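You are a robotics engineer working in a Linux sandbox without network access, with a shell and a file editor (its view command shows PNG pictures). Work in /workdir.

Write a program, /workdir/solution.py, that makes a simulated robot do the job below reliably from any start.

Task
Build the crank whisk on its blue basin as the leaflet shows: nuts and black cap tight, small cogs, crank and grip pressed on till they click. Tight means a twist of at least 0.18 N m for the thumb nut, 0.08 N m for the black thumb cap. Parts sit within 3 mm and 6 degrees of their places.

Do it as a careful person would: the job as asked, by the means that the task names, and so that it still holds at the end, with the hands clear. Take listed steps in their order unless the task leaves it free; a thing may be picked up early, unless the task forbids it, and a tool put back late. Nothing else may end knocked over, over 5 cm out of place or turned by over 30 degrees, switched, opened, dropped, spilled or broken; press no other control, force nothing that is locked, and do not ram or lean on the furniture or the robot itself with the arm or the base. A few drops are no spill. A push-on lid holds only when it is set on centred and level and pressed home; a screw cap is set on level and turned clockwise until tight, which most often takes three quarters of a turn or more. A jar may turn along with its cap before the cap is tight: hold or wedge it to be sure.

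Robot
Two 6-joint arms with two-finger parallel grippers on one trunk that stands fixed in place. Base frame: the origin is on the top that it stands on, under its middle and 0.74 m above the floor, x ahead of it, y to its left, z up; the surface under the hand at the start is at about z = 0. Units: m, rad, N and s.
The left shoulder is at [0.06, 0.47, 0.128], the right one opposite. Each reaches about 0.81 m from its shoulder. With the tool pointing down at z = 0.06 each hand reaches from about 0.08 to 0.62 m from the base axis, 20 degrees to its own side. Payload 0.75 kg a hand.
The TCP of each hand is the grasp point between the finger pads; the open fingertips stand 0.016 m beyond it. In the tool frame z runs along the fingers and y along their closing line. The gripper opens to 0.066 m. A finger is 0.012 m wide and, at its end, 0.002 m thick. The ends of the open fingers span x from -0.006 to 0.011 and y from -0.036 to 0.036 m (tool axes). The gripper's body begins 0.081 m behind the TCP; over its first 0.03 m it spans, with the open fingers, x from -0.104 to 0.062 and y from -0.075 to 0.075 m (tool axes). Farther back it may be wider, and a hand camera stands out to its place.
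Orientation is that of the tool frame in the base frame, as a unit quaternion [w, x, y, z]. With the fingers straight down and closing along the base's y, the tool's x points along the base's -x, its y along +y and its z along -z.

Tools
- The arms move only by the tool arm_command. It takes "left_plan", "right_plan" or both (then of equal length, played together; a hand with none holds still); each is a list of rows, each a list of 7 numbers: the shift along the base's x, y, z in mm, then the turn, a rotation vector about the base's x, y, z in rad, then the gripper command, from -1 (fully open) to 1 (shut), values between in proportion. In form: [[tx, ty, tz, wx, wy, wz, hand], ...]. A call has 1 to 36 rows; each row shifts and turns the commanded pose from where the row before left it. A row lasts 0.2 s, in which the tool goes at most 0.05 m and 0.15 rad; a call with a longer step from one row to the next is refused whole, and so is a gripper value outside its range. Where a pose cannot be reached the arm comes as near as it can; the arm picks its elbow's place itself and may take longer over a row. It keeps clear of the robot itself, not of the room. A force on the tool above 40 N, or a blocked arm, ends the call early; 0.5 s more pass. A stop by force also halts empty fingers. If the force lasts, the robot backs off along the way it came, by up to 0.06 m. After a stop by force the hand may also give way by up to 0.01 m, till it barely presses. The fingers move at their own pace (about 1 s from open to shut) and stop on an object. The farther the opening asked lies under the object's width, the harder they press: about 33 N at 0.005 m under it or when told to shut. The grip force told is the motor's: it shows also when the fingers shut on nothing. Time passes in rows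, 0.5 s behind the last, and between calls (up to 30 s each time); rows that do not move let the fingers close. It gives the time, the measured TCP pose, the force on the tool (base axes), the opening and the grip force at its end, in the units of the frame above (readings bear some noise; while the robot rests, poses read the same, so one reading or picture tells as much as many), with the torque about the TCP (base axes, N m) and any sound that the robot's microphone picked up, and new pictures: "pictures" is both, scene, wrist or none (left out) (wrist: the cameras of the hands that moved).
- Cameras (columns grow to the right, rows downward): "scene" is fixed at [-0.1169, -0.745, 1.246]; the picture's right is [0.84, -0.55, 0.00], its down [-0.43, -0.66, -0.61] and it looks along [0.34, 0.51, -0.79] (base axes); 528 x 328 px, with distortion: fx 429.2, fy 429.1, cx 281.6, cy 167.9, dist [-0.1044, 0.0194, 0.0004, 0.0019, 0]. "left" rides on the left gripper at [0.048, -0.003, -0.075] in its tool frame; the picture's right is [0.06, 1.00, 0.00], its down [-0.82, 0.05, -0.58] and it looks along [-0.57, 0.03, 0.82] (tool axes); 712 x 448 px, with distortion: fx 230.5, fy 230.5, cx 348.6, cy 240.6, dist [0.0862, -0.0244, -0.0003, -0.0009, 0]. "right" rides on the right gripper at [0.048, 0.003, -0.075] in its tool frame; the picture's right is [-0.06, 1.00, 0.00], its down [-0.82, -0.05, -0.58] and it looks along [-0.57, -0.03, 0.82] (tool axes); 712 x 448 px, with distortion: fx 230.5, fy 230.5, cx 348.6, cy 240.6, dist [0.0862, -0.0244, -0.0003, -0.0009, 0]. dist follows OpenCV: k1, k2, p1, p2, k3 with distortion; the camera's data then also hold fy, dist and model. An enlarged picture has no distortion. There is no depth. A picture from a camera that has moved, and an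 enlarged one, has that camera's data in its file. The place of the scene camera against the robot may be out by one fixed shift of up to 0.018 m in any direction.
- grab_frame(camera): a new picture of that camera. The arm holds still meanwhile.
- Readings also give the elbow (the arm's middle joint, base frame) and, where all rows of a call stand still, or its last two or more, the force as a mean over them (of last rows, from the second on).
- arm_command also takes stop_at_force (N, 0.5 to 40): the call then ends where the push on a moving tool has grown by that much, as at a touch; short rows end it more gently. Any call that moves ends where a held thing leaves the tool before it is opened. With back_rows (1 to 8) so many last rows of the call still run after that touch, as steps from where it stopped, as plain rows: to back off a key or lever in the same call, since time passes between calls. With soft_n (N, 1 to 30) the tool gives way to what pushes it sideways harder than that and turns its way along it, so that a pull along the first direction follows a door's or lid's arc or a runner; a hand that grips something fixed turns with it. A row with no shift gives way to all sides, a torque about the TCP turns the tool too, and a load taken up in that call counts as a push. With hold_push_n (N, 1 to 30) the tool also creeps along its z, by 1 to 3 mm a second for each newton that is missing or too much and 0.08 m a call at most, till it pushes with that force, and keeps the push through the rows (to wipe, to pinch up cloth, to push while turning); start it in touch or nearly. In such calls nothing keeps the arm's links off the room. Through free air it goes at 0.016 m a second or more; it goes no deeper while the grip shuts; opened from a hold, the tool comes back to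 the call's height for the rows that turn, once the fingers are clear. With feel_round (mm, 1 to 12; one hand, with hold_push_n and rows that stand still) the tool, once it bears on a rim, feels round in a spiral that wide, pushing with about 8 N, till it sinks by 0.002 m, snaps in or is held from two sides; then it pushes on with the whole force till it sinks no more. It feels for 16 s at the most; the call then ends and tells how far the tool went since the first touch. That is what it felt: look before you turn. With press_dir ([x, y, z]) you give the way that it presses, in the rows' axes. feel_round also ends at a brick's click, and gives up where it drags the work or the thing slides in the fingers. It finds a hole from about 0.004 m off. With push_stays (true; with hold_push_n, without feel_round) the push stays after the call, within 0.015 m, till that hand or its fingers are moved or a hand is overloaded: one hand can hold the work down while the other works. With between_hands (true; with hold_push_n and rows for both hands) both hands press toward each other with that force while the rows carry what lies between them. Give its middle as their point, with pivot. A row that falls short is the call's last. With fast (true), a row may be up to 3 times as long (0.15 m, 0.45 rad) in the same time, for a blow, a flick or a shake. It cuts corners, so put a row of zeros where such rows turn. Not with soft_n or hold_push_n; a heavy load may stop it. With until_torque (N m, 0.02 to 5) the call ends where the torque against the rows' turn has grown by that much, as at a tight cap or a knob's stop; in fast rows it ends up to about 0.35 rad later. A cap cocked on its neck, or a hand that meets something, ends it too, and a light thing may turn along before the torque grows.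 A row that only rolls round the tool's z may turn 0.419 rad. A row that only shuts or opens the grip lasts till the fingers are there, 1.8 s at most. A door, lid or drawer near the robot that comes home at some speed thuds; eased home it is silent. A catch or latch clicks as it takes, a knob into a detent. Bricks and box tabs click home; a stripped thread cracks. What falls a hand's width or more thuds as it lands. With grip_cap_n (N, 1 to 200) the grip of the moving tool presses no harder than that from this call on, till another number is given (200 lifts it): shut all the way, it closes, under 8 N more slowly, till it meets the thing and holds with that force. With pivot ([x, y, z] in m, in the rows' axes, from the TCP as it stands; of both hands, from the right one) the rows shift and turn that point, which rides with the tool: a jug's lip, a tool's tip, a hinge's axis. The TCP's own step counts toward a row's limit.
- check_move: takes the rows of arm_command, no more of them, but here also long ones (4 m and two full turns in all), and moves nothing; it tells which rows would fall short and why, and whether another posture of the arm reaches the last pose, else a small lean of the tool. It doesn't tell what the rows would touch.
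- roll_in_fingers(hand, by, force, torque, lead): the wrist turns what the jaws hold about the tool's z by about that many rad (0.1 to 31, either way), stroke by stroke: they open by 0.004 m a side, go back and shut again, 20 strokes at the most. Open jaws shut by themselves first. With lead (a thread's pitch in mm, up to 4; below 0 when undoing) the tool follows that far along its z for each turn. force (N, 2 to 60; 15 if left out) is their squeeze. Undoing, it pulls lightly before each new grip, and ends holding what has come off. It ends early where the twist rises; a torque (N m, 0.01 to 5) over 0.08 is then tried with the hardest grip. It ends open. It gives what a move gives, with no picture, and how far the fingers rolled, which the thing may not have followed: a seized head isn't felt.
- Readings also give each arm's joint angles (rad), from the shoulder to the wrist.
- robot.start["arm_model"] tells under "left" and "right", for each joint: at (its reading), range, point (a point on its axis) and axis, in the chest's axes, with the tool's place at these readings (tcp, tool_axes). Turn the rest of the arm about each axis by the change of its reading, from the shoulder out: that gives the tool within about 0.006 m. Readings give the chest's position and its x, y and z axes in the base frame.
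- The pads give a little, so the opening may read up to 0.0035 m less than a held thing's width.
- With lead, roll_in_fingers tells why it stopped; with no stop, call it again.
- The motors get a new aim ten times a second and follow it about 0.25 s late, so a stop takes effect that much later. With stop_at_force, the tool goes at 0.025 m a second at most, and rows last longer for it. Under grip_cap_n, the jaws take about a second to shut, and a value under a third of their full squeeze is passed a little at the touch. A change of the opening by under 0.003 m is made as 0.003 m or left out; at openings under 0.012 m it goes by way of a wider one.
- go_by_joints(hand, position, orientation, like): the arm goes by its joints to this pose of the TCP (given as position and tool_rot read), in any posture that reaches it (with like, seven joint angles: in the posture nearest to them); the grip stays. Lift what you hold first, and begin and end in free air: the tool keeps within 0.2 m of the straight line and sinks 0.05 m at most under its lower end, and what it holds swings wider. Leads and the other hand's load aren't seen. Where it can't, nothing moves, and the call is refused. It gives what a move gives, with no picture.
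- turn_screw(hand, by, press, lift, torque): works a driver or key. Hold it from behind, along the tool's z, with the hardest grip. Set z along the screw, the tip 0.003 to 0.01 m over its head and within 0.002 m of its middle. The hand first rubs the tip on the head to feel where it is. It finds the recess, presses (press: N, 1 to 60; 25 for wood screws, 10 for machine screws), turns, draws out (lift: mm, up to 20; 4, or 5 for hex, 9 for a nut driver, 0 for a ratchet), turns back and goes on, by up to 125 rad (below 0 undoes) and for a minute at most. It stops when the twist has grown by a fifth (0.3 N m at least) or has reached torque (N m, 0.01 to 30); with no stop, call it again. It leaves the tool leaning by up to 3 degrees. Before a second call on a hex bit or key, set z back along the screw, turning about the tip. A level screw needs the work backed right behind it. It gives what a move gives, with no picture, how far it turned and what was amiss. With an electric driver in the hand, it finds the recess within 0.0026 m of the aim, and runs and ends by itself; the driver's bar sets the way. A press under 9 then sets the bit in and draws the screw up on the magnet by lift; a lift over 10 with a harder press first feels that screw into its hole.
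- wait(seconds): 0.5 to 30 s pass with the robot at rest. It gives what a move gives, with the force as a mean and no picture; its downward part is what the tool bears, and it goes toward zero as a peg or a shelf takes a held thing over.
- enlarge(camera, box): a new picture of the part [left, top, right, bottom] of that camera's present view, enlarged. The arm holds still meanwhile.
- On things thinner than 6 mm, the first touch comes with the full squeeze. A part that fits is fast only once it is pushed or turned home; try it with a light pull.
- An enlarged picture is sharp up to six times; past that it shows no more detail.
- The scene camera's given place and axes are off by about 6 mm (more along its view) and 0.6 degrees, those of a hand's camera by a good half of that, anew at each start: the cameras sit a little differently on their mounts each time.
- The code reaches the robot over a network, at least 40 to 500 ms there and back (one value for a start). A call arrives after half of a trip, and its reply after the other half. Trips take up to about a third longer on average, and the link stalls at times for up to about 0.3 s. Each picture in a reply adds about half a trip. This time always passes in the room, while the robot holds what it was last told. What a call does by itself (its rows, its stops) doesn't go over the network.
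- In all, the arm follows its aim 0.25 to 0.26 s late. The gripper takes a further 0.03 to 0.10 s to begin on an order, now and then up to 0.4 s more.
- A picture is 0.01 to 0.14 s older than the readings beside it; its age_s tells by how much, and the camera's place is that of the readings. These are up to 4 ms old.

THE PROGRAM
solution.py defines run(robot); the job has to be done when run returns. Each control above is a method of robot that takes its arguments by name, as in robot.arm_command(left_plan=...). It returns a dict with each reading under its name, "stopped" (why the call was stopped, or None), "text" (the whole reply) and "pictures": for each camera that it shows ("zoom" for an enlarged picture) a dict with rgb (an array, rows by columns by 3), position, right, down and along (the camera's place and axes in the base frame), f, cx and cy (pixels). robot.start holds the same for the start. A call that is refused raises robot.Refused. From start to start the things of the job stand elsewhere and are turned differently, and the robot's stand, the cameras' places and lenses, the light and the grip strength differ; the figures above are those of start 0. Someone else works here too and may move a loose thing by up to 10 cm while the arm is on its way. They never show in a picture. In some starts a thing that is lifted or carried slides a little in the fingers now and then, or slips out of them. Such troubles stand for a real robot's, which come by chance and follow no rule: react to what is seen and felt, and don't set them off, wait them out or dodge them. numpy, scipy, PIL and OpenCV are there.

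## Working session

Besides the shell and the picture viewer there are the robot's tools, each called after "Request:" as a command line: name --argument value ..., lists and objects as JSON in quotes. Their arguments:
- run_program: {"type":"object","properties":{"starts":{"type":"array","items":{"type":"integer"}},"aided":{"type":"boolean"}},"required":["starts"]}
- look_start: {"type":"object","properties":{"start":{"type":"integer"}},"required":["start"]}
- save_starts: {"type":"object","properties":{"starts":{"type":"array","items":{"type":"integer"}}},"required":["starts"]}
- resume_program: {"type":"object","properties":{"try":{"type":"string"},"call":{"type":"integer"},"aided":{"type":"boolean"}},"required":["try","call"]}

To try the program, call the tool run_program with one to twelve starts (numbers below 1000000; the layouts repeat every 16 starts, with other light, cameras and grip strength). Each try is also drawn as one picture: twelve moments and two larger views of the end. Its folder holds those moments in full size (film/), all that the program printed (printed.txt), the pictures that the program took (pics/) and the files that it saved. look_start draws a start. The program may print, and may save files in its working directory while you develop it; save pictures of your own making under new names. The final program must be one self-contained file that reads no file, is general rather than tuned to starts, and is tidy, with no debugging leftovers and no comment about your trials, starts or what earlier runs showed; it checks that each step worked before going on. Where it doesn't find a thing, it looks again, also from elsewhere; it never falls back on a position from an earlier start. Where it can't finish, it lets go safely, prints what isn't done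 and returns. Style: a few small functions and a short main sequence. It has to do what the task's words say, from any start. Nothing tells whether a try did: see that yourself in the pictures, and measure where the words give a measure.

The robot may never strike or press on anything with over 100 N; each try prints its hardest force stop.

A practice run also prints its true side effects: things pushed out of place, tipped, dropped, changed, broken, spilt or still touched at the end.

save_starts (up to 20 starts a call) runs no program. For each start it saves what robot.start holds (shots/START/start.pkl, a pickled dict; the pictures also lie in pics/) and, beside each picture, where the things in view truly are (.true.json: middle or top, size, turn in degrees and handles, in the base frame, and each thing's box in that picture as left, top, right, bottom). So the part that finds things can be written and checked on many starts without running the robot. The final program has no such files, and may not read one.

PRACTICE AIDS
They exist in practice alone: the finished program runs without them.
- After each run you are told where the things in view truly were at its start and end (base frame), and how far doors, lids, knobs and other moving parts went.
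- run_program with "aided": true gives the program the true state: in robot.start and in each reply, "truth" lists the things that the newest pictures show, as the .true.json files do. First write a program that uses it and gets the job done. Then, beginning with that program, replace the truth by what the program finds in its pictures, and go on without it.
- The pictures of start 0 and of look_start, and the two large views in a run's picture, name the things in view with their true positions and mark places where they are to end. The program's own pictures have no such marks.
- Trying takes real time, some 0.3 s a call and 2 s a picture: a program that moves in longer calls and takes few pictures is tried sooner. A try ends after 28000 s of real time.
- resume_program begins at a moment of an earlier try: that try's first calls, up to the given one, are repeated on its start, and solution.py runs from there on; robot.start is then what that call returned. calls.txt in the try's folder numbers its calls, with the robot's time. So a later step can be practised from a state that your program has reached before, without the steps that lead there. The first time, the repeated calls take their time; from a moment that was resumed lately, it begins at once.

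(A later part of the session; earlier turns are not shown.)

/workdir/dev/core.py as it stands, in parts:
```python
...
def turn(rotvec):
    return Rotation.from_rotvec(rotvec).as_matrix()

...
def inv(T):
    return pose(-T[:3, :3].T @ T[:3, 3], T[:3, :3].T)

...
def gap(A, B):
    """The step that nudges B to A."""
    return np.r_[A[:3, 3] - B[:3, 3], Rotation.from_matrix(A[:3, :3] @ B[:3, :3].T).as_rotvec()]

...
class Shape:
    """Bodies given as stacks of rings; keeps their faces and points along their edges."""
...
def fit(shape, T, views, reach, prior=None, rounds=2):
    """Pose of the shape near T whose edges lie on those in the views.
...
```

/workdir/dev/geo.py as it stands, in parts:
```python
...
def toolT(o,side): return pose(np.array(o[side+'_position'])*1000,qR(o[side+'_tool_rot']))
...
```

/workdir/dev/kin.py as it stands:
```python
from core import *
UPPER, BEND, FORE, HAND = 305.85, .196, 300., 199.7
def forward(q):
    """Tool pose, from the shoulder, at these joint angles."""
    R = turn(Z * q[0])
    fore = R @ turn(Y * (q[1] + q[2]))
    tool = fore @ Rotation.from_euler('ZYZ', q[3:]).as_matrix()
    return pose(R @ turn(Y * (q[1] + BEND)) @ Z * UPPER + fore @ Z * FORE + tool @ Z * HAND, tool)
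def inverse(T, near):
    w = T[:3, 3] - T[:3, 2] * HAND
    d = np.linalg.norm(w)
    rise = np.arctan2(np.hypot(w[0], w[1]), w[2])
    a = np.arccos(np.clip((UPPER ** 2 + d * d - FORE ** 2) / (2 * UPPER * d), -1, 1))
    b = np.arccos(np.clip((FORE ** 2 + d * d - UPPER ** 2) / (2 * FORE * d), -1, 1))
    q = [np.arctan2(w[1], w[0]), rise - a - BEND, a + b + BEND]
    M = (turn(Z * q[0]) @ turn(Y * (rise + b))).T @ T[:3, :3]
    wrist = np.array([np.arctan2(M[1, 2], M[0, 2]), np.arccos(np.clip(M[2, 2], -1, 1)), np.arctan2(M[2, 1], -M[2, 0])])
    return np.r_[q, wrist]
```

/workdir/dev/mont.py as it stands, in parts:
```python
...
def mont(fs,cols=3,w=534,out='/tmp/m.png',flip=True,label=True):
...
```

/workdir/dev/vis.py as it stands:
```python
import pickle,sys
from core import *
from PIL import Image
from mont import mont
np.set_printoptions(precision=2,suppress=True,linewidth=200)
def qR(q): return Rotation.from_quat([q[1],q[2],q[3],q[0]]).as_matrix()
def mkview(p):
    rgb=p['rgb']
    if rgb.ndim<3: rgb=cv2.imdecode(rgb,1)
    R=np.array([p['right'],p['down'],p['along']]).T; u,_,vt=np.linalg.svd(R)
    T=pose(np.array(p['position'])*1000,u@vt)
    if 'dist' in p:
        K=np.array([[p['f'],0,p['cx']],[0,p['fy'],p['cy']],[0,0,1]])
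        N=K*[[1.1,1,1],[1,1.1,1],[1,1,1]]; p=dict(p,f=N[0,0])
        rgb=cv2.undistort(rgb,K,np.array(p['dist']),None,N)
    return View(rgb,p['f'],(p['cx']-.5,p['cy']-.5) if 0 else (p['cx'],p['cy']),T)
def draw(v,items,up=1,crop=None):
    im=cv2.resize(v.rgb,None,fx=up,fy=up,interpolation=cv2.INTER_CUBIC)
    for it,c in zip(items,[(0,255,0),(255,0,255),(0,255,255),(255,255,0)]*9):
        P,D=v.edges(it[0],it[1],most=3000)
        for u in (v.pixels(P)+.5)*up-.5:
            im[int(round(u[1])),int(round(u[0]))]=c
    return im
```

```bash
cd /workdir; cat > /tmp/b.py <<'EOF'
import pickle,numpy as np,glob
np.set_printoptions(precision=1,suppress=True,linewidth=200)
for f in sorted(glob.glob('runs/009*/log.pkl')):
    L=pickle.load(open(f,'rb')); print(f)
    for j in range(6):
        l=[x for x in L if x[0][0]==str(j)]
        print(j,'cmd-q',np.array([x[1][j]-x[3][j] for x in l])*1000)
    for x in L[-6:]: print(x[0],(x[1]-x[3])*1000,(x[2]-x[3])*1000,x[4],x[5])
EOF
python3 /tmp/b.py
```

```text
runs/009_start11/log.pkl
0 cmd-q [-1.6 -1.6 -1.6 -4.6 -7.6 -8.6 -9.6 -7.6 -7.6 -6.6 -9.6 -6.6 -3.6 -2.6 -0.6 -1.6 -3.6 -2.6]
1 cmd-q [ 12.5  10.5  10.5   7.5   3.5   0.5  -2.5  -5.5  -8.5 -10.5 -23.5 -18.5 -14.5 -11.5  -8.5  -5.5  -2.5   0.5]
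2 cmd-q [17.3 15.3 15.3 10.3  9.3  6.3  3.3  3.3  4.3  3.3 -3.7  1.3  4.3  7.3 10.3 11.3 14.3 16.3]
3 cmd-q [12.9 11.9 11.9  8.9 10.9  7.9  4.9  3.9  5.9  2.9  2.9  7.9 10.9 13.9  6.9  9.9 12.9  4.9]
4 cmd-q [-24.2 -26.2 -26.2 -29.2 -25.2 -28.2 -24.2 -25.2 -28.2 -29.2 -27.2 -24.2 -21.2 -18.2 -22.2 -19.2 -16.2 -22.2]
5 cmd-q [  1.4  -0.6  -0.6  -3.6  -6.6  -7.6 -10.6 -11.6 -14.6  -7.6  -1.6  -0.6   2.4   4.4   3.4   3.4   0.4   3.4]
big [ -1.6 -22.5  22.3  25.9 -35.2 -23.6] [ 0.7  0.7 -0.8 -2.3 -0.2 -1. ] [11.1, -10.2, 3.5] [0.12, 0.29, 0.12]
w [ -1.6 -22.5  20.3  18.9 -33.2 -23.6] [ 0.1 -0.6  0.4  0.   0.4 -1.7] [10.8, -9.9, 2.6] [0.16, 0.3, 0.1]
w [ -1.6 -20.5  18.3  18.9 -33.2 -23.6] [ 0.1  0.5 -0.5  0.   0.2 -1.6] [9.9, -8.3, 1.9] [0.16, 0.26, 0.08]
big [ -2.6   7.5   7.3   1.9 -25.2 -11.6] [ 0.1 -0.4  0.1 -0.6 -0.1  0.1] [-9.0, 11.4, -6.8] [-0.19, -0.25, 0.01]
w [ -2.6   6.5   9.3   2.9 -25.2  -8.6] [-1.3 -0.4  0.2  1.5  0.8 -3.1] [-8.2, 10.4, -6.6] [-0.19, -0.27, -0.08]
w [ -2.6   6.5  10.3   2.9 -27.2  -8.6] [-2.  -0.5  1.4  2.6 -3.  -4.1] [-8.1, 10.5, -4.7] [-0.18, -0.29, -0.03]
runs/009_start6/log.pkl
0 cmd-q [ 0.4 -1.6 -1.6 -4.6 -5.6 -5.6 -8.6 -7.6 -7.6 -6.6 -9.6 -4.6 -1.6 -5.6 -6.6 -4.6 -1.6 -0.6]
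1 cmd-q [ 21.5  15.5  15.5  12.5   8.5   5.5   2.5  -0.5  -3.5  -6.5 -25.5 -20.5 -17.5 -14.5 -11.5  -6.5  -3.5  -0.5]
2 cmd-q [17.3 11.3 11.3  7.3  4.3  2.3 -0.7 -1.7 -2.7 -3.7 -1.7  3.3  6.3  9.3 12.3 10.3  9.3 12.3]
3 cmd-q [14.9 11.9 11.9  8.9  5.9  2.9  9.9  6.9  3.9 11.9  6.9  9.9 14.9 13.9 16.9 12.9 15.9 15.9]
4 cmd-q [-24.2 -26.2 -26.2 -29.2 -26.2 -29.2 -31.2 -34.2 -37.2 -27.2 -30.2 -26.2 -23.2 -20.2 -17.2 -22.2 -19.2 -25.2]
5 cmd-q [ -0.6  -0.6  -0.6  -3.6  -6.6  -9.6 -12.6  -8.6 -11.6 -14.6  -8.6  -5.6  -9.6  -6.6  -5.6  -5.6  -2.6   0.4]
big [ -1.6 -22.5  27.3  28.9 -40.2 -23.6] [ 0.3  0.5 -2.5 -2.1  1.3 -0.3] [12.1, -11.8, 4.2] [0.15, 0.32, 0.12]
w [ -4.6 -18.5  24.3  27.9 -37.2 -28.6] [-0.3 -0.4 -0.5  0.7 -0.1 -2.1] [11.3, -11.5, 3.7] [0.17, 0.31, 0.18]
w [ -4.6 -17.5  22.3  27.9 -37.2 -28.6] [-0.3 -0.2 -1.2  0.7 -0.6 -2.2] [12.0, -10.2, 3.1] [0.12, 0.31, 0.17]
big [ -4.6  13.5  -1.7   4.9 -22.2 -15.6] [-1.   0.3 -0.5  2.1 -0.1 -3. ] [-9.4, 13.5, -7.6] [-0.17, -0.32, -0.07]
w [ -2.6  13.5   0.3   4.9 -23.2 -13.6] [ 0.4  0.3  0.6  0.3 -1.1 -1.1] [-9.7, 13.7, -8.1] [-0.2, -0.29, -0.05]
w [ -2.6  11.5   2.3   4.9 -23.2 -13.6] [ 0.2 -0.8  0.2  0.4  0.4 -1.4] [-8.6, 11.0, -5.1] [-0.14, -0.26, -0.02]
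```

```bash
cd /workdir
python3 - <<'EOF'
s=open('dev/core.py').read()
s=s.replace("    return Rotation.from_rotvec(rotvec).as_matrix()","    return cv2.Rodrigues(np.asarray(rotvec, float))[0]")
open('dev/core.py','w').write(s)
EOF
cat > /tmp/a.py <<'EOF'
import sys; sys.path.insert(0,'/workdir/dev')
from geo import *
def jaws(width,sections):
    one=np.array([[(x0,y0,z),(x1,y0,z),(x1,y1,z),(x0,y1,z)] for z,x0,x1,y0,y1 in sections],float)+[0,width/2,0]
    return one,(one*[1,-1,1])[:,::-1]
TIP=[(-26.2,-16.5,17.1,4.1,20.45),(16.1,-1.2,8.8,-.15,1.37),(16.1,3.8,3.8,.6,.6)]
ALL=[(-70,-33,31,6,52),(-52,-27,30,5,50),(-42,-23,27,4,45),(-30,-19,20,3.4,24),(16.8,-1.7,9.4,-.7,2),(16.8,3.8,3.8,.6,.6)]
d=pickle.load(open('runs/008_start11/cal.pkl','rb'))['out']
ims=[]
for side in('left','right'):
  o=[o for o in d if o['tag']=='fingerz' and o['side']==side][0]
  S=Shape(*jaws(66,TIP),spacing=.7); v=mkview(o['pic']); T0=toolT(o,side)
  T,sc,H=fit(S,T0,[v],10,prior=lambda T:gap(T,T0)/np.r_[[4]*3,[.005]*3]); print(sc,gap(inv(T0)@T,np.eye(4)))
  ims.append(draw(v,[(S,T)]))
  for o in [o for o in d if o['tag']=='finger' and o['side']==side][1:5:2]:
    v=mkview(o['pic']); ims.append(draw(v,[(Shape(*jaws(o[side+'_width']*1000,ALL),spacing=.5),T)]))
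mont(ims,3,534,flip=False)
EOF
python3 /tmp/a.py
```

```text
0.8238313335128389 [ 1.27 -0.89 -1.29  0.    0.    0.  ]
0.8313933010505565 [ 5.15  1.82 -7.65  0.   -0.   -0.  ]
```

View /tmp/m.png

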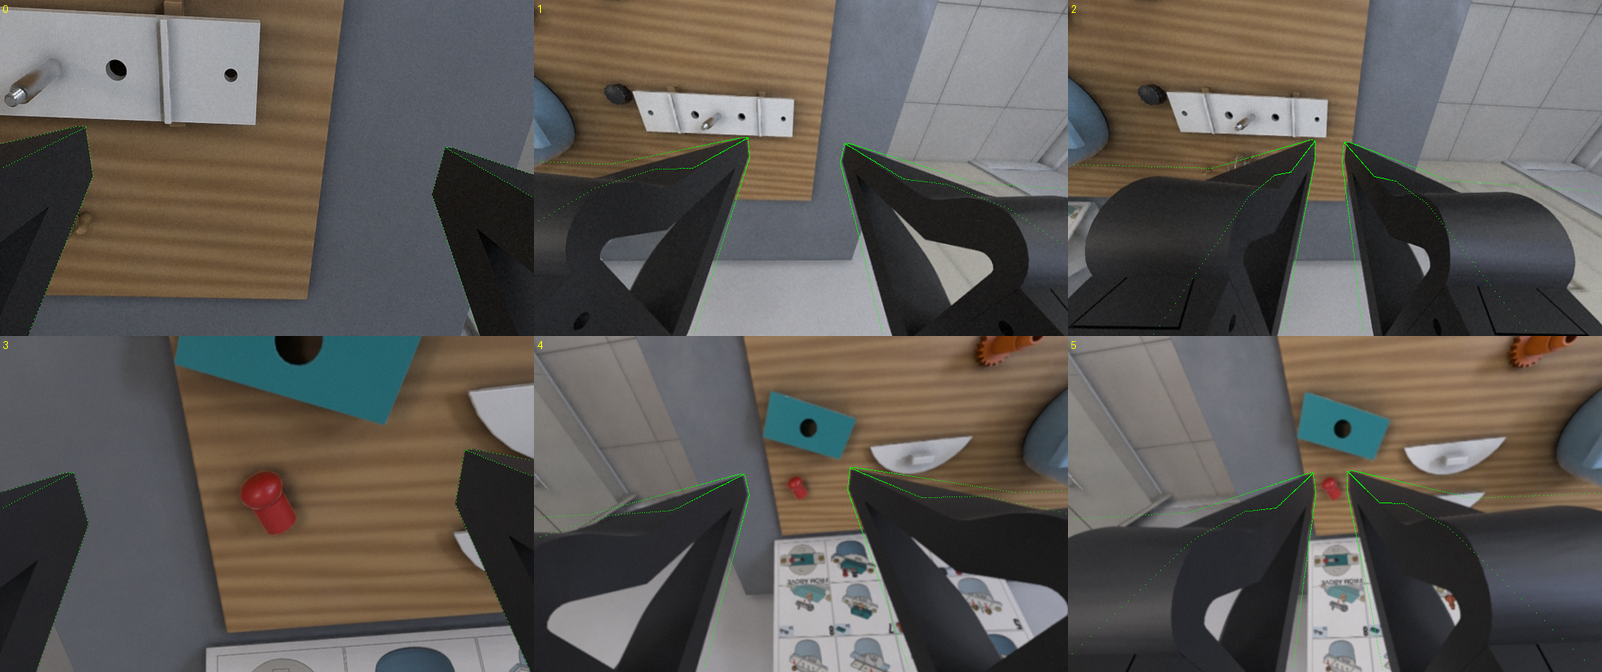

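```bash
cd /workdir; ls -la . dev runs; cat dev/core.py
```

```text
.:
total 36
drwxr-xr-x  7 agent agent 4096 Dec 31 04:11 .
drwxr-xr-x 22 root  root  4096 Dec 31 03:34 ..
drwxr-xr-x  3 agent agent 4096 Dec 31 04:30 dev
drwxr-xr-x  2 agent agent 4096 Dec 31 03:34 pics
drwxr-xr-x 14 agent agent 4096 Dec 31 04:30 runs
drwxr-xr-x 18 agent agent 4096 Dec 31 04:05 shots
-rw-r--r--  1 agent agent 1289 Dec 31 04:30 solution.py
drwxr-xr-x  3 agent agent 4096 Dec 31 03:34 start0

dev:
total 520
drwxr-xr-x 3 agent agent   4096 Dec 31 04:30 .
drwxr-xr-x 7 agent agent   4096 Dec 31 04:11 ..
drwxr-xr-x 2 agent agent   4096 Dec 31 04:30 __pycache__
-rw-r--r-- 1 agent agent    889 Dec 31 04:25 armfit.py
-rw-r--r-- 1 agent agent    557 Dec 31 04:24 basin.pkl
-rw-r--r-- 1 agent agent   2696 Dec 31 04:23 bundle.py
-rw-r--r-- 1 agent agent   8550 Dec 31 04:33 core.py
-rw-r--r-- 1 agent agent   1718 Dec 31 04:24 geo.py
-rw-r--r-- 1 agent agent    952 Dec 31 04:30 kin.py
-rw-r--r-- 1 agent agent   2535 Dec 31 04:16 lib.py
-rw-r--r-- 1 agent agent 473104 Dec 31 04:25 meas.pkl
-rw-r--r-- 1 agent agent    707 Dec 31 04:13 mont.py
-rw-r--r-- 1 agent agent   1039 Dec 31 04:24 vis.py

runs:
total 56
drwxr-xr-x 14 agent agent 4096 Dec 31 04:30 .
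drwxr-xr-x  7 agent agent 4096 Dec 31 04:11 ..
drwxr-xr-x  4 agent agent 4096 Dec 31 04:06 002_start2
drwxr-xr-x  3 agent agent 4096 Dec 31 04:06 003_start2
drwxr-xr-x  4 agent agent 4096 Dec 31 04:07 004_start2
drwxr-xr-x  4 agent agent 4096 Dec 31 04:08 005_start2
drwxr-xr-x  4 agent agent 4096 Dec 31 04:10 006_start0
drwxr-xr-x  4 agent agent 4096 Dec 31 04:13 007_start0
drwxr-xr-x  4 agent agent 4096 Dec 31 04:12 007_start14
drwxr-xr-x  4 agent agent 4096 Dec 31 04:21 008_start11
drwxr-xr-x  4 agent agent 4096 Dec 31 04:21 008_start2
drwxr-xr-x  4 agent agent 4096 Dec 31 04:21 008_start27
drwxr-xr-x  4 agent agent 4096 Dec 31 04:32 009_start11
drwxr-xr-x  4 agent agent 4096 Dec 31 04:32 009_start6
"""Lengths are in mm."""
import cv2
import numpy as np
from scipy.spatial.transform import Rotation

X, Y, Z = np.eye(3)
cv2.setNumThreads(1)

# ---------------------------------------------------------------- poses

def unit(v):
    return v / np.maximum(np.linalg.norm(v, axis=-1, keepdims=True), 1e-12)

def turn(rotvec):
    return cv2.Rodrigues(np.asarray(rotvec, float))[0]

def pose(p=(0, 0, 0), R=np.eye(3)):
    T = np.eye(4)
    T[:3, :3], T[:3, 3] = R, p
    return T

def inv(T):
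    return pose(-T[:3, :3].T @ T[:3, 3], T[:3, :3].T)

def apply(T, P):
    return np.asarray(P) @ T[:3, :3].T + T[:3, 3]

def nudge(T, step):
    """T shifted by step[:3] and turned about its own origin by step[3:]."""
    return pose(T[:3, 3] + step[:3], turn(step[3:]) @ T[:3, :3])

def gap(A, B):
    """The step that nudges B to A."""
    return np.r_[A[:3, 3] - B[:3, 3], Rotation.from_matrix(A[:3, :3] @ B[:3, :3].T).as_rotvec()]

# ---------------------------------------------------------------- shapes

def ring(r, z, x=0, y=0, n=32):
    a = np.arange(n) * 2 * np.pi / n
    return np.c_[x + r * np.cos(a), y + r * np.sin(a), np.full(n, z)]

def lathe(*profile, x=0, y=0, n=32):
    """Rings of a turned body; the profile (r, z) runs out, up and in."""
    return np.array([ring(r, z, x, y, n) for r, z in profile])

def prism(corners, z0, z1):
    edge = np.array(corners, float)
    middle = np.tile(edge.mean(0), (len(edge), 1))
    return np.array([np.c_[c, np.full(len(c), z)] for c, z in ((middle, z0), (edge, z0), (edge, z1), (middle, z1))])

def box(x0, x1, y0, y1, z0, z1):
    return prism([(x0, y0), (x1, y0), (x1, y1), (x0, y1)], z0, z1)

class Shape:
    """Bodies given as stacks of rings; keeps their faces and points along their edges."""
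    def __init__(self, *bodies, spacing=1.5):
        quads, edges = [], []
        for g in bodies:
            nxt = np.roll(g, -1, 1)
            q = np.stack([g[:-1], nxt[:-1], nxt[1:], g[1:]], 2)
            n = unit(np.cross(q[:, :, 2] - q[:, :, 0], q[:, :, 3] - q[:, :, 1]))
            quads.append(np.concatenate([q, n[:, :, None]], 2).reshape(-1, 5, 3))
            rim = np.stack([g, nxt, np.r_[n[:1], n], np.r_[n, n[-1:]]], 2)
            side = np.stack([g[:-1], g[1:], np.roll(n, 1, 1), n], 2)
            open_end = np.zeros(rim.shape[:2], bool)
            open_end[[0, -1]] = True
            for e, sharp in ((rim, open_end), (side, False)):
                sharp = sharp | ((e[:, :, 2] * e[:, :, 3]).sum(-1) < .8)
                edges.append(np.c_[e.reshape(-1, 12), sharp.ravel()])
        quads, edges = np.concatenate(quads), np.concatenate(edges)
        self.faces, self.normals = quads[:, :4], quads[:, 4]
        run = edges[:, 3:6] - edges[:, :3]
        ends = np.cumsum(np.linalg.norm(run, axis=1))
        marks = np.arange(spacing / 2, ends[-1], spacing)
        k = np.searchsorted(ends, marks)
        self.along = unit(run[k])
        self.points = edges[k, 3:6] - self.along * (ends[k] - marks)[:, None]
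        self.n1, self.n2, self.sharp = edges[k, 6:9], edges[k, 9:12], edges[k, 12] > 0
        self.edge_of, self.raw, self.frac = k, edges, 1 - (ends[k] - marks) / np.linalg.norm(run[k], axis=1)  # DEV

    def hides(self, eye, P, margin=.7):
        """Which of the points P the shape hides from the eye."""
        Q = self.faces - eye
        height = (self.normals * Q[:, 0]).sum(1)
        front = height < 0
        Q, rays = Q[front], P - eye
        walls = np.cross(Q, np.roll(Q, -1, 1))
        inside = np.ones((len(P), len(Q)), bool)
        for k in range(4):
            inside &= rays @ walls[:, k].T <= 1e-6
        short = rays * (1 - margin / np.linalg.norm(rays, axis=1, keepdims=True))
        return (inside & (short @ self.normals[front].T < height[front])).any(1)

    def outline(self, eye):
        """Indices of the points that lie on a contour or a crease that faces the eye."""
        to_eye = eye - self.points
        a, b = (to_eye * self.n1).sum(1) > 0, (to_eye * self.n2).sum(1) > 0
        return np.flatnonzero((a != b) | (self.sharp & a))

# ---------------------------------------------------------------- pictures

class View:
    """A picture without distortion, and the pose of its camera."""
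    def __init__(self, rgb, f, centre, T, screens=()):
        self.rgb, self.f, self.centre, self.T, self.screens = rgb, f, np.array(centre), T, list(screens)
        log = np.log(rgb.astype(np.float32) + 12)
        mix = np.float32([[.33, .34, .33], [1, -1, 0], [.4, .4, -.8]])
        self.levels = [cv2.transform(log, mix)]
        for _ in range(4):
            self.levels.append(cv2.pyrDown(self.levels[-1]))

    def pixels(self, P):
        C = apply(inv(self.T), P)
        return C[..., :2] / np.maximum(C[..., 2:], 1) * self.f + self.centre

    def inside(self, uv, margin=3):
        return ((uv > margin) & (uv < np.array(self.rgb.shape[1::-1]) - margin)).all(-1)

    def edges(self, shape, T, most=400):
        """Points and directions of the edges of the shape at T that show in this picture."""
        eye = apply(inv(T), self.T[:3, 3])
        k = shape.outline(eye)
        k = k[self.inside(self.pixels(apply(T, shape.points[k])))]
        k = k[::len(k) // (2 * most) + 1]
        k = k[~shape.hides(eye, shape.points[k])]
        for other, at in self.screens:
            k = k[~other.hides(apply(inv(at), self.T[:3, 3]), apply(inv(at) @ T, shape.points[k]))]
        self.last_k = k  # DEV
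        return apply(T, shape.points[k]), shape.along[k] @ T[:3, :3].T

    def profile(self, P, D, level, reach):
        """Where edges lie across the model's edges, and how these offsets follow a shift of P.

        Gives offsets (pixels of that level), their strengths and the gradient of the offset."""
        uv, scale = self.pixels(P), 2 ** level
        along = unit(self.pixels(P + .1 * D) - uv)
        across = along[:, ::-1] * [1, -1]
        steps = np.arange(-reach - 2, reach + 3)
        line = uv[:, None] / scale + steps[:, None] * across[:, None]
        colour = sum(cv2.remap(self.levels[level], np.float32(line + t * along[:, None]), None,
                               cv2.INTER_LINEAR, borderMode=cv2.BORDER_REPLICATE) for t in (-3, -1.5, 0, 1.5, 3)) / 5
        g = np.linalg.norm(colour[:, 2:] - colour[:, :-2], axis=2)
        before, here, after = g[:, :-2], g[:, 1:-1], g[:, 2:]
        peak = (here > before) & (here >= after)
        offsets = steps[2:-2] + peak * .5 * (after - before) / np.maximum(2 * here - before - after, 1e-6)
        strength = peak * here ** 2 / (here ** 2 + .08 ** 2)
        shift = np.stack([((self.pixels(P + .01 * e) - uv) * across).sum(1) for e in np.eye(3)], 1) * 100 / scale
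        return offsets, strength, shift

def fit(shape, T, views, reach, prior=None, rounds=2):
    """Pose of the shape near T whose edges lie on those in the views.

    reach: how far off (mm) the edges may be at first. prior(T): residuals that the pose has to keep small.
    Gives the pose, the share of the edges found, and the information matrix of the pose."""
    scale = [v.f / np.linalg.norm(T[:3, 3] - v.T[:3, 3]) for v in views]
    top = max(0, min(4, int(np.ceil(np.log2(reach * max(scale) / 7)))))
    score, H = 0, np.zeros((6, 6))
    for level in [*range(top, 0, -1), *[0] * rounds]:
        rows = []
        for v, s in zip(views, scale):
            P, D = v.edges(shape, T)
            if len(P):
                offsets, strength, shift = v.profile(P, D, max(0, level - int(np.log2(max(scale) / s))), 7)
                rows.append((offsets, strength, np.c_[shift, np.cross(P - T[:3, 3], shift)]))
        if not rows:
            return T, 0, H
        offsets, strength, J = map(np.concatenate, zip(*rows))
        r0, Jp = np.zeros(0), np.zeros((0, 6))
        if prior:
            r0 = prior(T)
            Jp = np.stack([(prior(nudge(T, e * 1e-4)) - r0) * 1e4 for e in np.eye(6)], 1)
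        step = np.zeros(6)
        for width in (4, 3, 2.2, 1.6, 1.2, 1) if level == top else (2.5, 1.8, 1.3, 1, 1):
            for _ in range(2):
                w = strength * np.exp(-.5 * ((offsets - (J @ step)[:, None]) / width) ** 2)
                total = w.sum(1)
                target, trust = (w * offsets).sum(1) / (total + 1e-9), total / (total + .25) / 12
                H = J.T @ (J * trust[:, None])
                damp = np.diag([1e-3] * 3 + [3] * 3)
                step = np.linalg.solve(H + Jp.T @ Jp + damp, J.T @ (trust * target) - Jp.T @ r0)
        T, score = nudge(T, step), w.max(1).mean()
    return T, score, H
```

```bash
cd /workdir; cat dev/kin.py dev/vis.py dev/geo.py dev/mont.py dev/lib.py dev/armfit.py dev/bundle.py
```

```text
from core import *
UPPER, BEND, FORE, HAND = 305.85, .196, 300., 199.7
def forward(q):
    """Tool pose, from the shoulder, at these joint angles."""
    R = turn(Z * q[0])
    fore = R @ turn(Y * (q[1] + q[2]))
    tool = fore @ Rotation.from_euler('ZYZ', q[3:]).as_matrix()
    return pose(R @ turn(Y * (q[1] + BEND)) @ Z * UPPER + fore @ Z * FORE + tool @ Z * HAND, tool)
def inverse(T, near):
    w = T[:3, 3] - T[:3, 2] * HAND
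    d = np.linalg.norm(w)
    rise = np.arctan2(np.hypot(w[0], w[1]), w[2])
    a = np.arccos(np.clip((UPPER ** 2 + d * d - FORE ** 2) / (2 * UPPER * d), -1, 1))
    b = np.arccos(np.clip((FORE ** 2 + d * d - UPPER ** 2) / (2 * FORE * d), -1, 1))
    q = [np.arctan2(w[1], w[0]), rise - a - BEND, a + b + BEND]
    M = (turn(Z * q[0]) @ turn(Y * (rise + b))).T @ T[:3, :3]
    wrist = np.array([np.arctan2(M[1, 2], M[0, 2]), np.arccos(np.clip(M[2, 2], -1, 1)), np.arctan2(M[2, 1], -M[2, 0])])
    return np.r_[q, wrist]
import pickle,sys
from core import *
from PIL import Image
from mont import mont
np.set_printoptions(precision=2,suppress=True,linewidth=200)
def qR(q): return Rotation.from_quat([q[1],q[2],q[3],q[0]]).as_matrix()
def mkview(p):
    rgb=p['rgb']
    if rgb.ndim<3: rgb=cv2.imdecode(rgb,1)
    R=np.array([p['right'],p['down'],p['along']]).T; u,_,vt=np.linalg.svd(R)
    T=pose(np.array(p['position'])*1000,u@vt)
    if 'dist' in p:
        K=np.array([[p['f'],0,p['cx']],[0,p['fy'],p['cy']],[0,0,1]])
        N=K*[[1.1,1,1],[1,1.1,1],[1,1,1]]; p=dict(p,f=N[0,0])
        rgb=cv2.undistort(rgb,K,np.array(p['dist']),None,N)
    return View(rgb,p['f'],(p['cx']-.5,p['cy']-.5) if 0 else (p['cx'],p['cy']),T)
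def draw(v,items,up=1,crop=None):
    im=cv2.resize(v.rgb,None,fx=up,fy=up,interpolation=cv2.INTER_CUBIC)
    for it,c in zip(items,[(0,255,0),(255,0,255),(0,255,255),(255,255,0)]*9):
        P,D=v.edges(it[0],it[1],most=3000)
        for u in (v.pixels(P)+.5)*up-.5:
            im[int(round(u[1])),int(round(u[0]))]=c
    return im
from bundle import *
import functools
@functools.lru_cache(99)
def fingers(w,dx=0,dz=0):
    b=[]
    for s in (1,-1):
        rings=[]
        for x0,x1,y0,y1,z in ((-32,33,8,60,-72),(-17,24,4,45,-42),(-15.5,19.5,4,23,-30),(-1,11,-.7,2.2,13.3)):
            r=np.array([(x0,y0+w/2,z),(x1,y0+w/2,z),(x1,y1+w/2,z),(x0,y1+w/2,z)])
            rings.append((r*[1,-1,1])[::-1] if s<0 else r)
        rings.append(np.tile(rings[-1].mean(0),(4,1)))
        b.append(np.array(rings))
    return Shape(*b)
def mkbasin(p):
    H=p['H']
    b=[lathe((0,0),(p['rf'],0),(p['rf'],p['zf']),(p['rb'],p['zf']+.3),(p['rm'],25),(p['R'],H),(p['Ri'],H),(p['rfl']+3,25),(p['rfl'],p['zfl']),(0,p['zfl']),n=64)]
    for s in (1,-1):
        x0,x1=sorted((s*74,s*p['ex']))
        b+=[box(x0,x1,-p['ey'],p['ey'],p['ez0'],p['ez1']),
            lathe((p['sr'],p['ez1']),(p['sr'],p['sz']-3),(1.5,p['sz']),(0,p['sz']),x=s*p['sx'],n=16),
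            lathe((p['pr'],p['zfl']),(p['pr'],p['pz']-3),(p['pr']-1.3,p['pz']),(0,p['pz']),x=s*p['px'],n=16)]
    return b
BASIN=dict(H=96,rf=66,zf=4,rb=66,rm=70,R=78,Ri=75,rfl=62,zfl=6,ex=113,ey=20,ez0=86,ez1=96,sr=3,sz=120,sx=96,pr=3.5,pz=26,px=31)
def loadcal(st,tags=('pose','small')):
    d=pickle.load(open(f'/workdir/runs/008_start{st}/cal.pkl','rb'))
    return [o for o in d['out'] if o['tag'] in tags],d['start']
def toolT(o,side): return pose(np.array(o[side+'_position'])*1000,qR(o[side+'_tool_rot']))
MOUNT={(11,'left'):[-.3,-.8,2.3],(11,'right'):[3.7,1.9,-3.7],(27,'left'):[-.4,-3.7,1.6],(27,'right'):[5.2,1.1,-4.3],(2,'left'):[-1.5,-3.5,-.2],(2,'right'):[-2.1,.5,3.4]}
def calview(o,st):
    v=mkview(o['pic']); v.screens=[(fingers(66),toolT(o,o['side'])@pose(MOUNT[st,o['side']]))]; return v
import sys,glob
from PIL import Image,ImageDraw
def mont(fs,cols=3,w=534,out='/tmp/m.png',flip=True,label=True):
    ims=[Image.open(f).convert('RGB') if isinstance(f,str) else Image.fromarray(f) for f in fs]
    h=int(w*ims[0].height/ims[0].width)
    W=Image.new('RGB',(w*cols,h*((len(ims)+cols-1)//cols)))
    for i,im in enumerate(ims):
        if flip: im=im.rotate(180)
        im=im.resize((w,h),Image.LANCZOS)
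        if label: ImageDraw.Draw(im).text((3,3),fs[i].split('/')[-1] if isinstance(fs[i],str) else str(i),fill=(255,255,0))
        W.paste(im,((i%cols)*w,(i//cols)*h))
    W.save(out)
if __name__=='__main__':
    mont(sys.argv[4:],int(sys.argv[1]),int(sys.argv[2]),flip=sys.argv[3]=='1')
import numpy as np, pickle, time, cv2
from scipy.spatial.transform import Rotation as Rot
from PIL import Image
SH={'left':np.array([.06,.47,.128]),'right':np.array([.06,-.47,.128])}
def qR(q): return Rot.from_quat([q[1],q[2],q[3],q[0]]).as_matrix()
def rv(v): return Rot.from_rotvec(v).as_matrix()
DOWN=np.diag([-1.,1,-1])
def tool(head,lean=0,roll=0):
    return rv([0,0,head])@rv([0,-lean,0])@DOWN@rv([0,0,roll])
def proj(pic,P):
    R=np.array([pic['right'],pic['down'],pic['along']])
    X=(np.atleast_2d(P)-pic['position'])@R.T
    x=X[:,:2]/X[:,2:]
    if 'dist' in pic:
        k=pic['dist']; r2=(x**2).sum(1,keepdims=True); x=x*(1+k[0]*r2+k[1]*r2**2)
    return x*pic['f']+[pic['cx'],pic['cy']]
class Arm:
    def __init__(s,robot,side):
        s.r=robot;s.side=side;s.last=robot.start
        s.p=np.array(robot.start[side+'_position']);s.R=qR(robot.start[side+'_tool_rot']);s.g=-1
    def pos(s): return np.array(s.last[s.side+'_position'])
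    def rot(s): return qR(s.last[s.side+'_tool_rot'])
    def move(s,p=None,R=None,g=None,step=.04,n=None,**k):
        p=s.p if p is None else np.array(p,float);R=s.R if R is None else R
        if g is not None:s.g=g
        w=Rot.from_matrix(R@s.R.T).as_rotvec();d=p-s.p
        n=n or max(1,int(np.ceil(max(np.linalg.norm(d)/step,np.linalg.norm(w)/.14))))
        rows=[[*map(float,d/n*1000),*map(float,w/n),float(s.g)]]*n
        s.last=s.r.arm_command(**{s.side+'_plan':rows},**k)
        s.p,s.R=p,R
        if s.last['stopped']:
            print('stopped',s.last['stopped']); s.p,s.R=s.pos(),s.rot()
        return s.last
    def rows(s,rows,**k):
        s.last=s.r.arm_command(**{s.side+'_plan':[list(map(float,x)) for x in rows]},**k)
        return s.last
    def head(s,P): return np.arctan2(P[1]-SH[s.side][1],P[0]-SH[s.side][0])
    def grab(s): return s.r.grab_frame(camera=s.side)['pictures'][s.side]
def zoom(robot,cam,c,w):
    W,H=(528,328) if cam=='scene' else (712,448)
    h=w*H/W
    x=min(max(c[0]-w/2,0),W-w);y=min(max(c[1]-h/2,0),H-h)
    return robot.enlarge(camera=cam,box=[int(x),int(y),int(x+w),int(y+h)])['pictures']['zoom']
def ik_ok(side,p,R):
    w=p-R[:,2]*.2-SH[side]; d=np.linalg.norm(w)
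    if not .2<d<.595: return False
    el=np.arctan2(np.hypot(*w[:2]),w[2]); a=np.arccos((.306**2+d*d-.09)/(2*.306*d)); b=np.arccos((.09+d*d-.306**2)/(2*.3*d))
    f=el+b; h=np.arctan2(w[1],w[0]); fore=np.array([np.sin(f)*np.cos(h),np.sin(f)*np.sin(h),np.cos(f)])
    ang=np.arccos(fore@R[:,2])
    return .35<ang<2.1 and f+ang>0 and np.hypot(*w[:2])>.12
from vis import *
from scipy.optimize import least_squares
def fk(side,q):
    sg=-1 if side=='left' else 1
    p=np.array([60,-470*sg,128.]); R=turn(Z*q[0]*sg); ax=[Z*sg,R@Y]; pt=[p,p]
    R=R@turn(Y*q[1]); p=p+R@[59.55,0,300]; ax.append(R@Y); pt.append(p)
    R=R@turn(Y*q[2]); ax.append(R@Z*sg*SG4); pt.append(p); p=p+R@Z*300
    R=R@turn(Z*q[3]*sg*SG4); ax.append(R@Y); pt.append(p)
    R=R@turn(Y*q[4]); ax.append(R@Z*sg); pt.append(p)
    R=R@turn(Z*q[5]*sg); p=p+R@Z*199.7
    return pose(p,R),np.array(ax),np.array(pt)
SG4=1
M=pickle.load(open('/workdir/dev/meas.pkl','rb'))
if __name__=='__main__':
  for k,m in M.items():
    e=np.array([gap(fk(k[1],x['q'])[0],x['tool']) for x in m])*[1,1,1,57,57,57]
    print(k,e.mean(0),e.std(0))
    e=np.array([gap(x['T0']@inv(x['T'])@x['tool'],x['tool']) for x in m if x['sc']>.55])*[1,1,1,57,57,57]
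    print('   err',e.mean(0),e.std(0))
from vis import *
def bundle(make,par,groups,levels=(2,1,0,0),fixed=(),psig=3.,verbose=True,reach=7):
    """groups: list of dict(T, views=[(view, args)], prior=fn or None); make(par,*args)->Shape"""
    names=[k for k in par if k not in fixed]; p0=dict(par); n=len(names)
    for level in levels:
        cache={}
        def shapes(args):
            if args not in cache:
                S=make(par,*args); dS=[]
                for k in names:
                    R=make(dict(par,**{k:par[k]+.01}),*args).raw[S.edge_of]
                    dS.append((R[:,:3]+(R[:,3:6]-R[:,:3])*S.frac[:,None]-S.points)*100)
                cache[args]=S,np.array(dS)
            return cache[args]
        data=[]
        for g in groups:
            rows=[]
            for v,args in g['views']:
                S,dS=shapes(args); P,D=v.edges(S,g['T'],most=800)
                if len(P)<3: continue
                off,st,sh=v.profile(P,D,level,reach)
                Js=np.einsum('kij,ij->ik',dS[:,v.last_k],sh@g['T'][:3,:3])
                rows.append((off,st,np.c_[sh,np.cross(P-g['T'][:3,3],sh),Js]))
            if not rows: data.append(None); continue
            r0,Jp=np.zeros(0),np.zeros((0,6))
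            if g.get('prior'):
                r0=g['prior'](g['T']); Jp=np.stack([(g['prior'](nudge(g['T'],e*1e-4))-r0)*1e4 for e in np.eye(6)],1)
            data.append([*map(np.concatenate,zip(*rows)),r0,Jp,np.zeros(6)])
        ds=np.zeros(n)
        for width in (4,3,2.5,2,1.5,1.5,1.2,1.2,1,1,1) if level else (2.5,2,1.5,1.5,1.2,1.2,1,1,1):
            A=np.eye(n)/psig**2; b=np.array([p0[k]-par[k] for k in names])/psig**2; back=[]
            for g,d in zip(groups,data):
                if d is None: continue
                off,st,J,r0,Jp,step=d
                w=st*np.exp(-.5*((off-(J@np.r_[step,ds])[:,None])/width)**2); tot=w.sum(1)
                tg,tr=(w*off).sum(1)/(tot+1e-9),tot/(tot+.25)/12
                H=J.T@(J*tr[:,None]); gg=J.T@(tr*tg); g['H']=H[:6,:6].copy(); g['score']=w.max(1).mean()
                H[:6,:6]+=Jp.T@Jp+np.diag([1e-3]*3+[3]*3); gg[:6]-=Jp.T@r0
                Hi=np.linalg.inv(H[:6,:6]); A+=H[6:,6:]-H[6:,:6]@Hi@H[:6,6:]; b+=gg[6:]-H[6:,:6]@Hi@gg[:6]
                back.append((d,Hi,gg[:6],H[:6,6:]))
            ds=np.linalg.solve(A,b)
            for d,Hi,gg,B in back: d[5]=Hi@(gg-B@ds)
        for g,d in zip(groups,data):
            if d is not None: g['T']=nudge(g['T'],d[5])
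        par=dict(par,**{k:par[k]+x for k,x in zip(names,ds)})
    sd=np.sqrt(np.diag(np.linalg.inv(A)))
    if verbose: print(' '.join(f'{k}={par[k]:.2f}({s:.2f})' for k,s in zip(names,sd)),'| score',np.array([g.get('score',0) for g in groups])[:16])
    return par
```

```bash
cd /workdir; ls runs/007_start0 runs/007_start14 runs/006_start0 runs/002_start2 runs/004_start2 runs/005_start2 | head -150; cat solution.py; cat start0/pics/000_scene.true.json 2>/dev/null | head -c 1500
```

```text
runs/002_start2:
calls.txt
film
film.png
pics
printed.txt
solution.py

runs/004_start2:
calls.txt
film
film.png
pics
printed.txt
solution.py

runs/005_start2:
L0.png
L1.png
L2.png
L3.png
L4.png
L5.png
L6.png
L7.png
L8.png
calls.txt
film
film.png
pics
printed.txt
solution.py

runs/006_start0:
calls.txt
film
film.png
pics
printed.txt
solution.py

runs/007_start0:
calls.txt
film
film.png
g0_basin_0.6.png
g0_basin_0.png
g10_cog_0.6.png
g10_cog_0.png
g11_nut_0.6.png
g11_nut_0.png
g12_arm_0.png
g13_cap_0.6.png
g13_cap_0.png
g14_grip_0.png
g1_bridge_0.png
g2_beater_0.6.png
g2_beater_0.png
g3_beater_0.6.png
g3_beater_0.png
g4_guard_0.6.png
g4_guard_0.png
g5_guard_0.6.png
g5_guard_0.png
g6_cog_0.6.png
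g6_cog_0.png
g7_housing_0.6.png
g7_housing_0.png
g8_cog_0.6.png
g8_cog_0.png
g9_nut_0.6.png
g9_nut_0.png
geo.pkl
pics
printed.txt
solution.py

runs/007_start14:
calls.txt
film
film.png
g0_basin_0.6.png
g0_basin_0.png
g10_cog_0.png
g14_grip_0.6.png
g14_grip_0.png
g2_beater_0.6.png
g2_beater_0.png
g8_cog_0.6.png
g8_cog_0.png
g9_nut_0.png
geo.pkl
pics
printed.txt
solution.py
import sys; sys.path.insert(0,'/workdir/dev')
from kin import *
from vis import qR
import pickle
def run(robot):
    S=pose([60,470,128]); sg=np.array([-1,1,1,-1,1,-1])
    r=robot.start; log=[]
    def rd(r): return inverse(inv(S)@pose(np.array(r['left_position'])*1000,qR(r['left_tool_rot'])),None)
    c=inverse(inv(S)@pose(np.array(r['left_position'])*1000,np.diag([-1.,1,-1])),None)
    def go(q,n=1,tag='',**k):
        nonlocal c
        W=[forward(c+(q-c)*i/n) for i in range(n+1)]
        rows=[[*map(float,gap(b,a)),-1] for a,b in zip(W,W[1:])]
        r=robot.arm_command(left_plan=rows,**k); c=q
        log.append((tag,c.copy(),rd(r),np.delete(r['left_joint angles'],2)*sg,r['left_force'],r['left_wrist_torque'],r['text'],r['t']))
    q0=inverse(inv(S)@pose([330,130,200],turn(-Z*.9)@turn(-Y*.3)@np.diag([-1.,1,-1])),None)
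    go(q0,10,'init')
    for j in range(6):
        e=np.eye(6)[j]
        go(c+e*.05,2,f'{j}+'); go(c,1,f'{j}w');go(c,5,f'{j}w')
        for i in range(7): go(c-e*.003,1,f'{j}-')
        go(c-e*.05,2,f'{j}--')
        for i in range(7): go(c+e*.003,1,f'{j}+s')
    go(c+np.array([.2,-.1,.2,.3,-.2,.5]),5,'big');go(c,1,'w');go(c,5,'w')
    go(c-np.array([.2,-.1,.2,.3,-.2,.5]),15,'big');go(c,1,'w');go(c,5,'w')
    pickle.dump(log,open('log.pkl','wb'))
```

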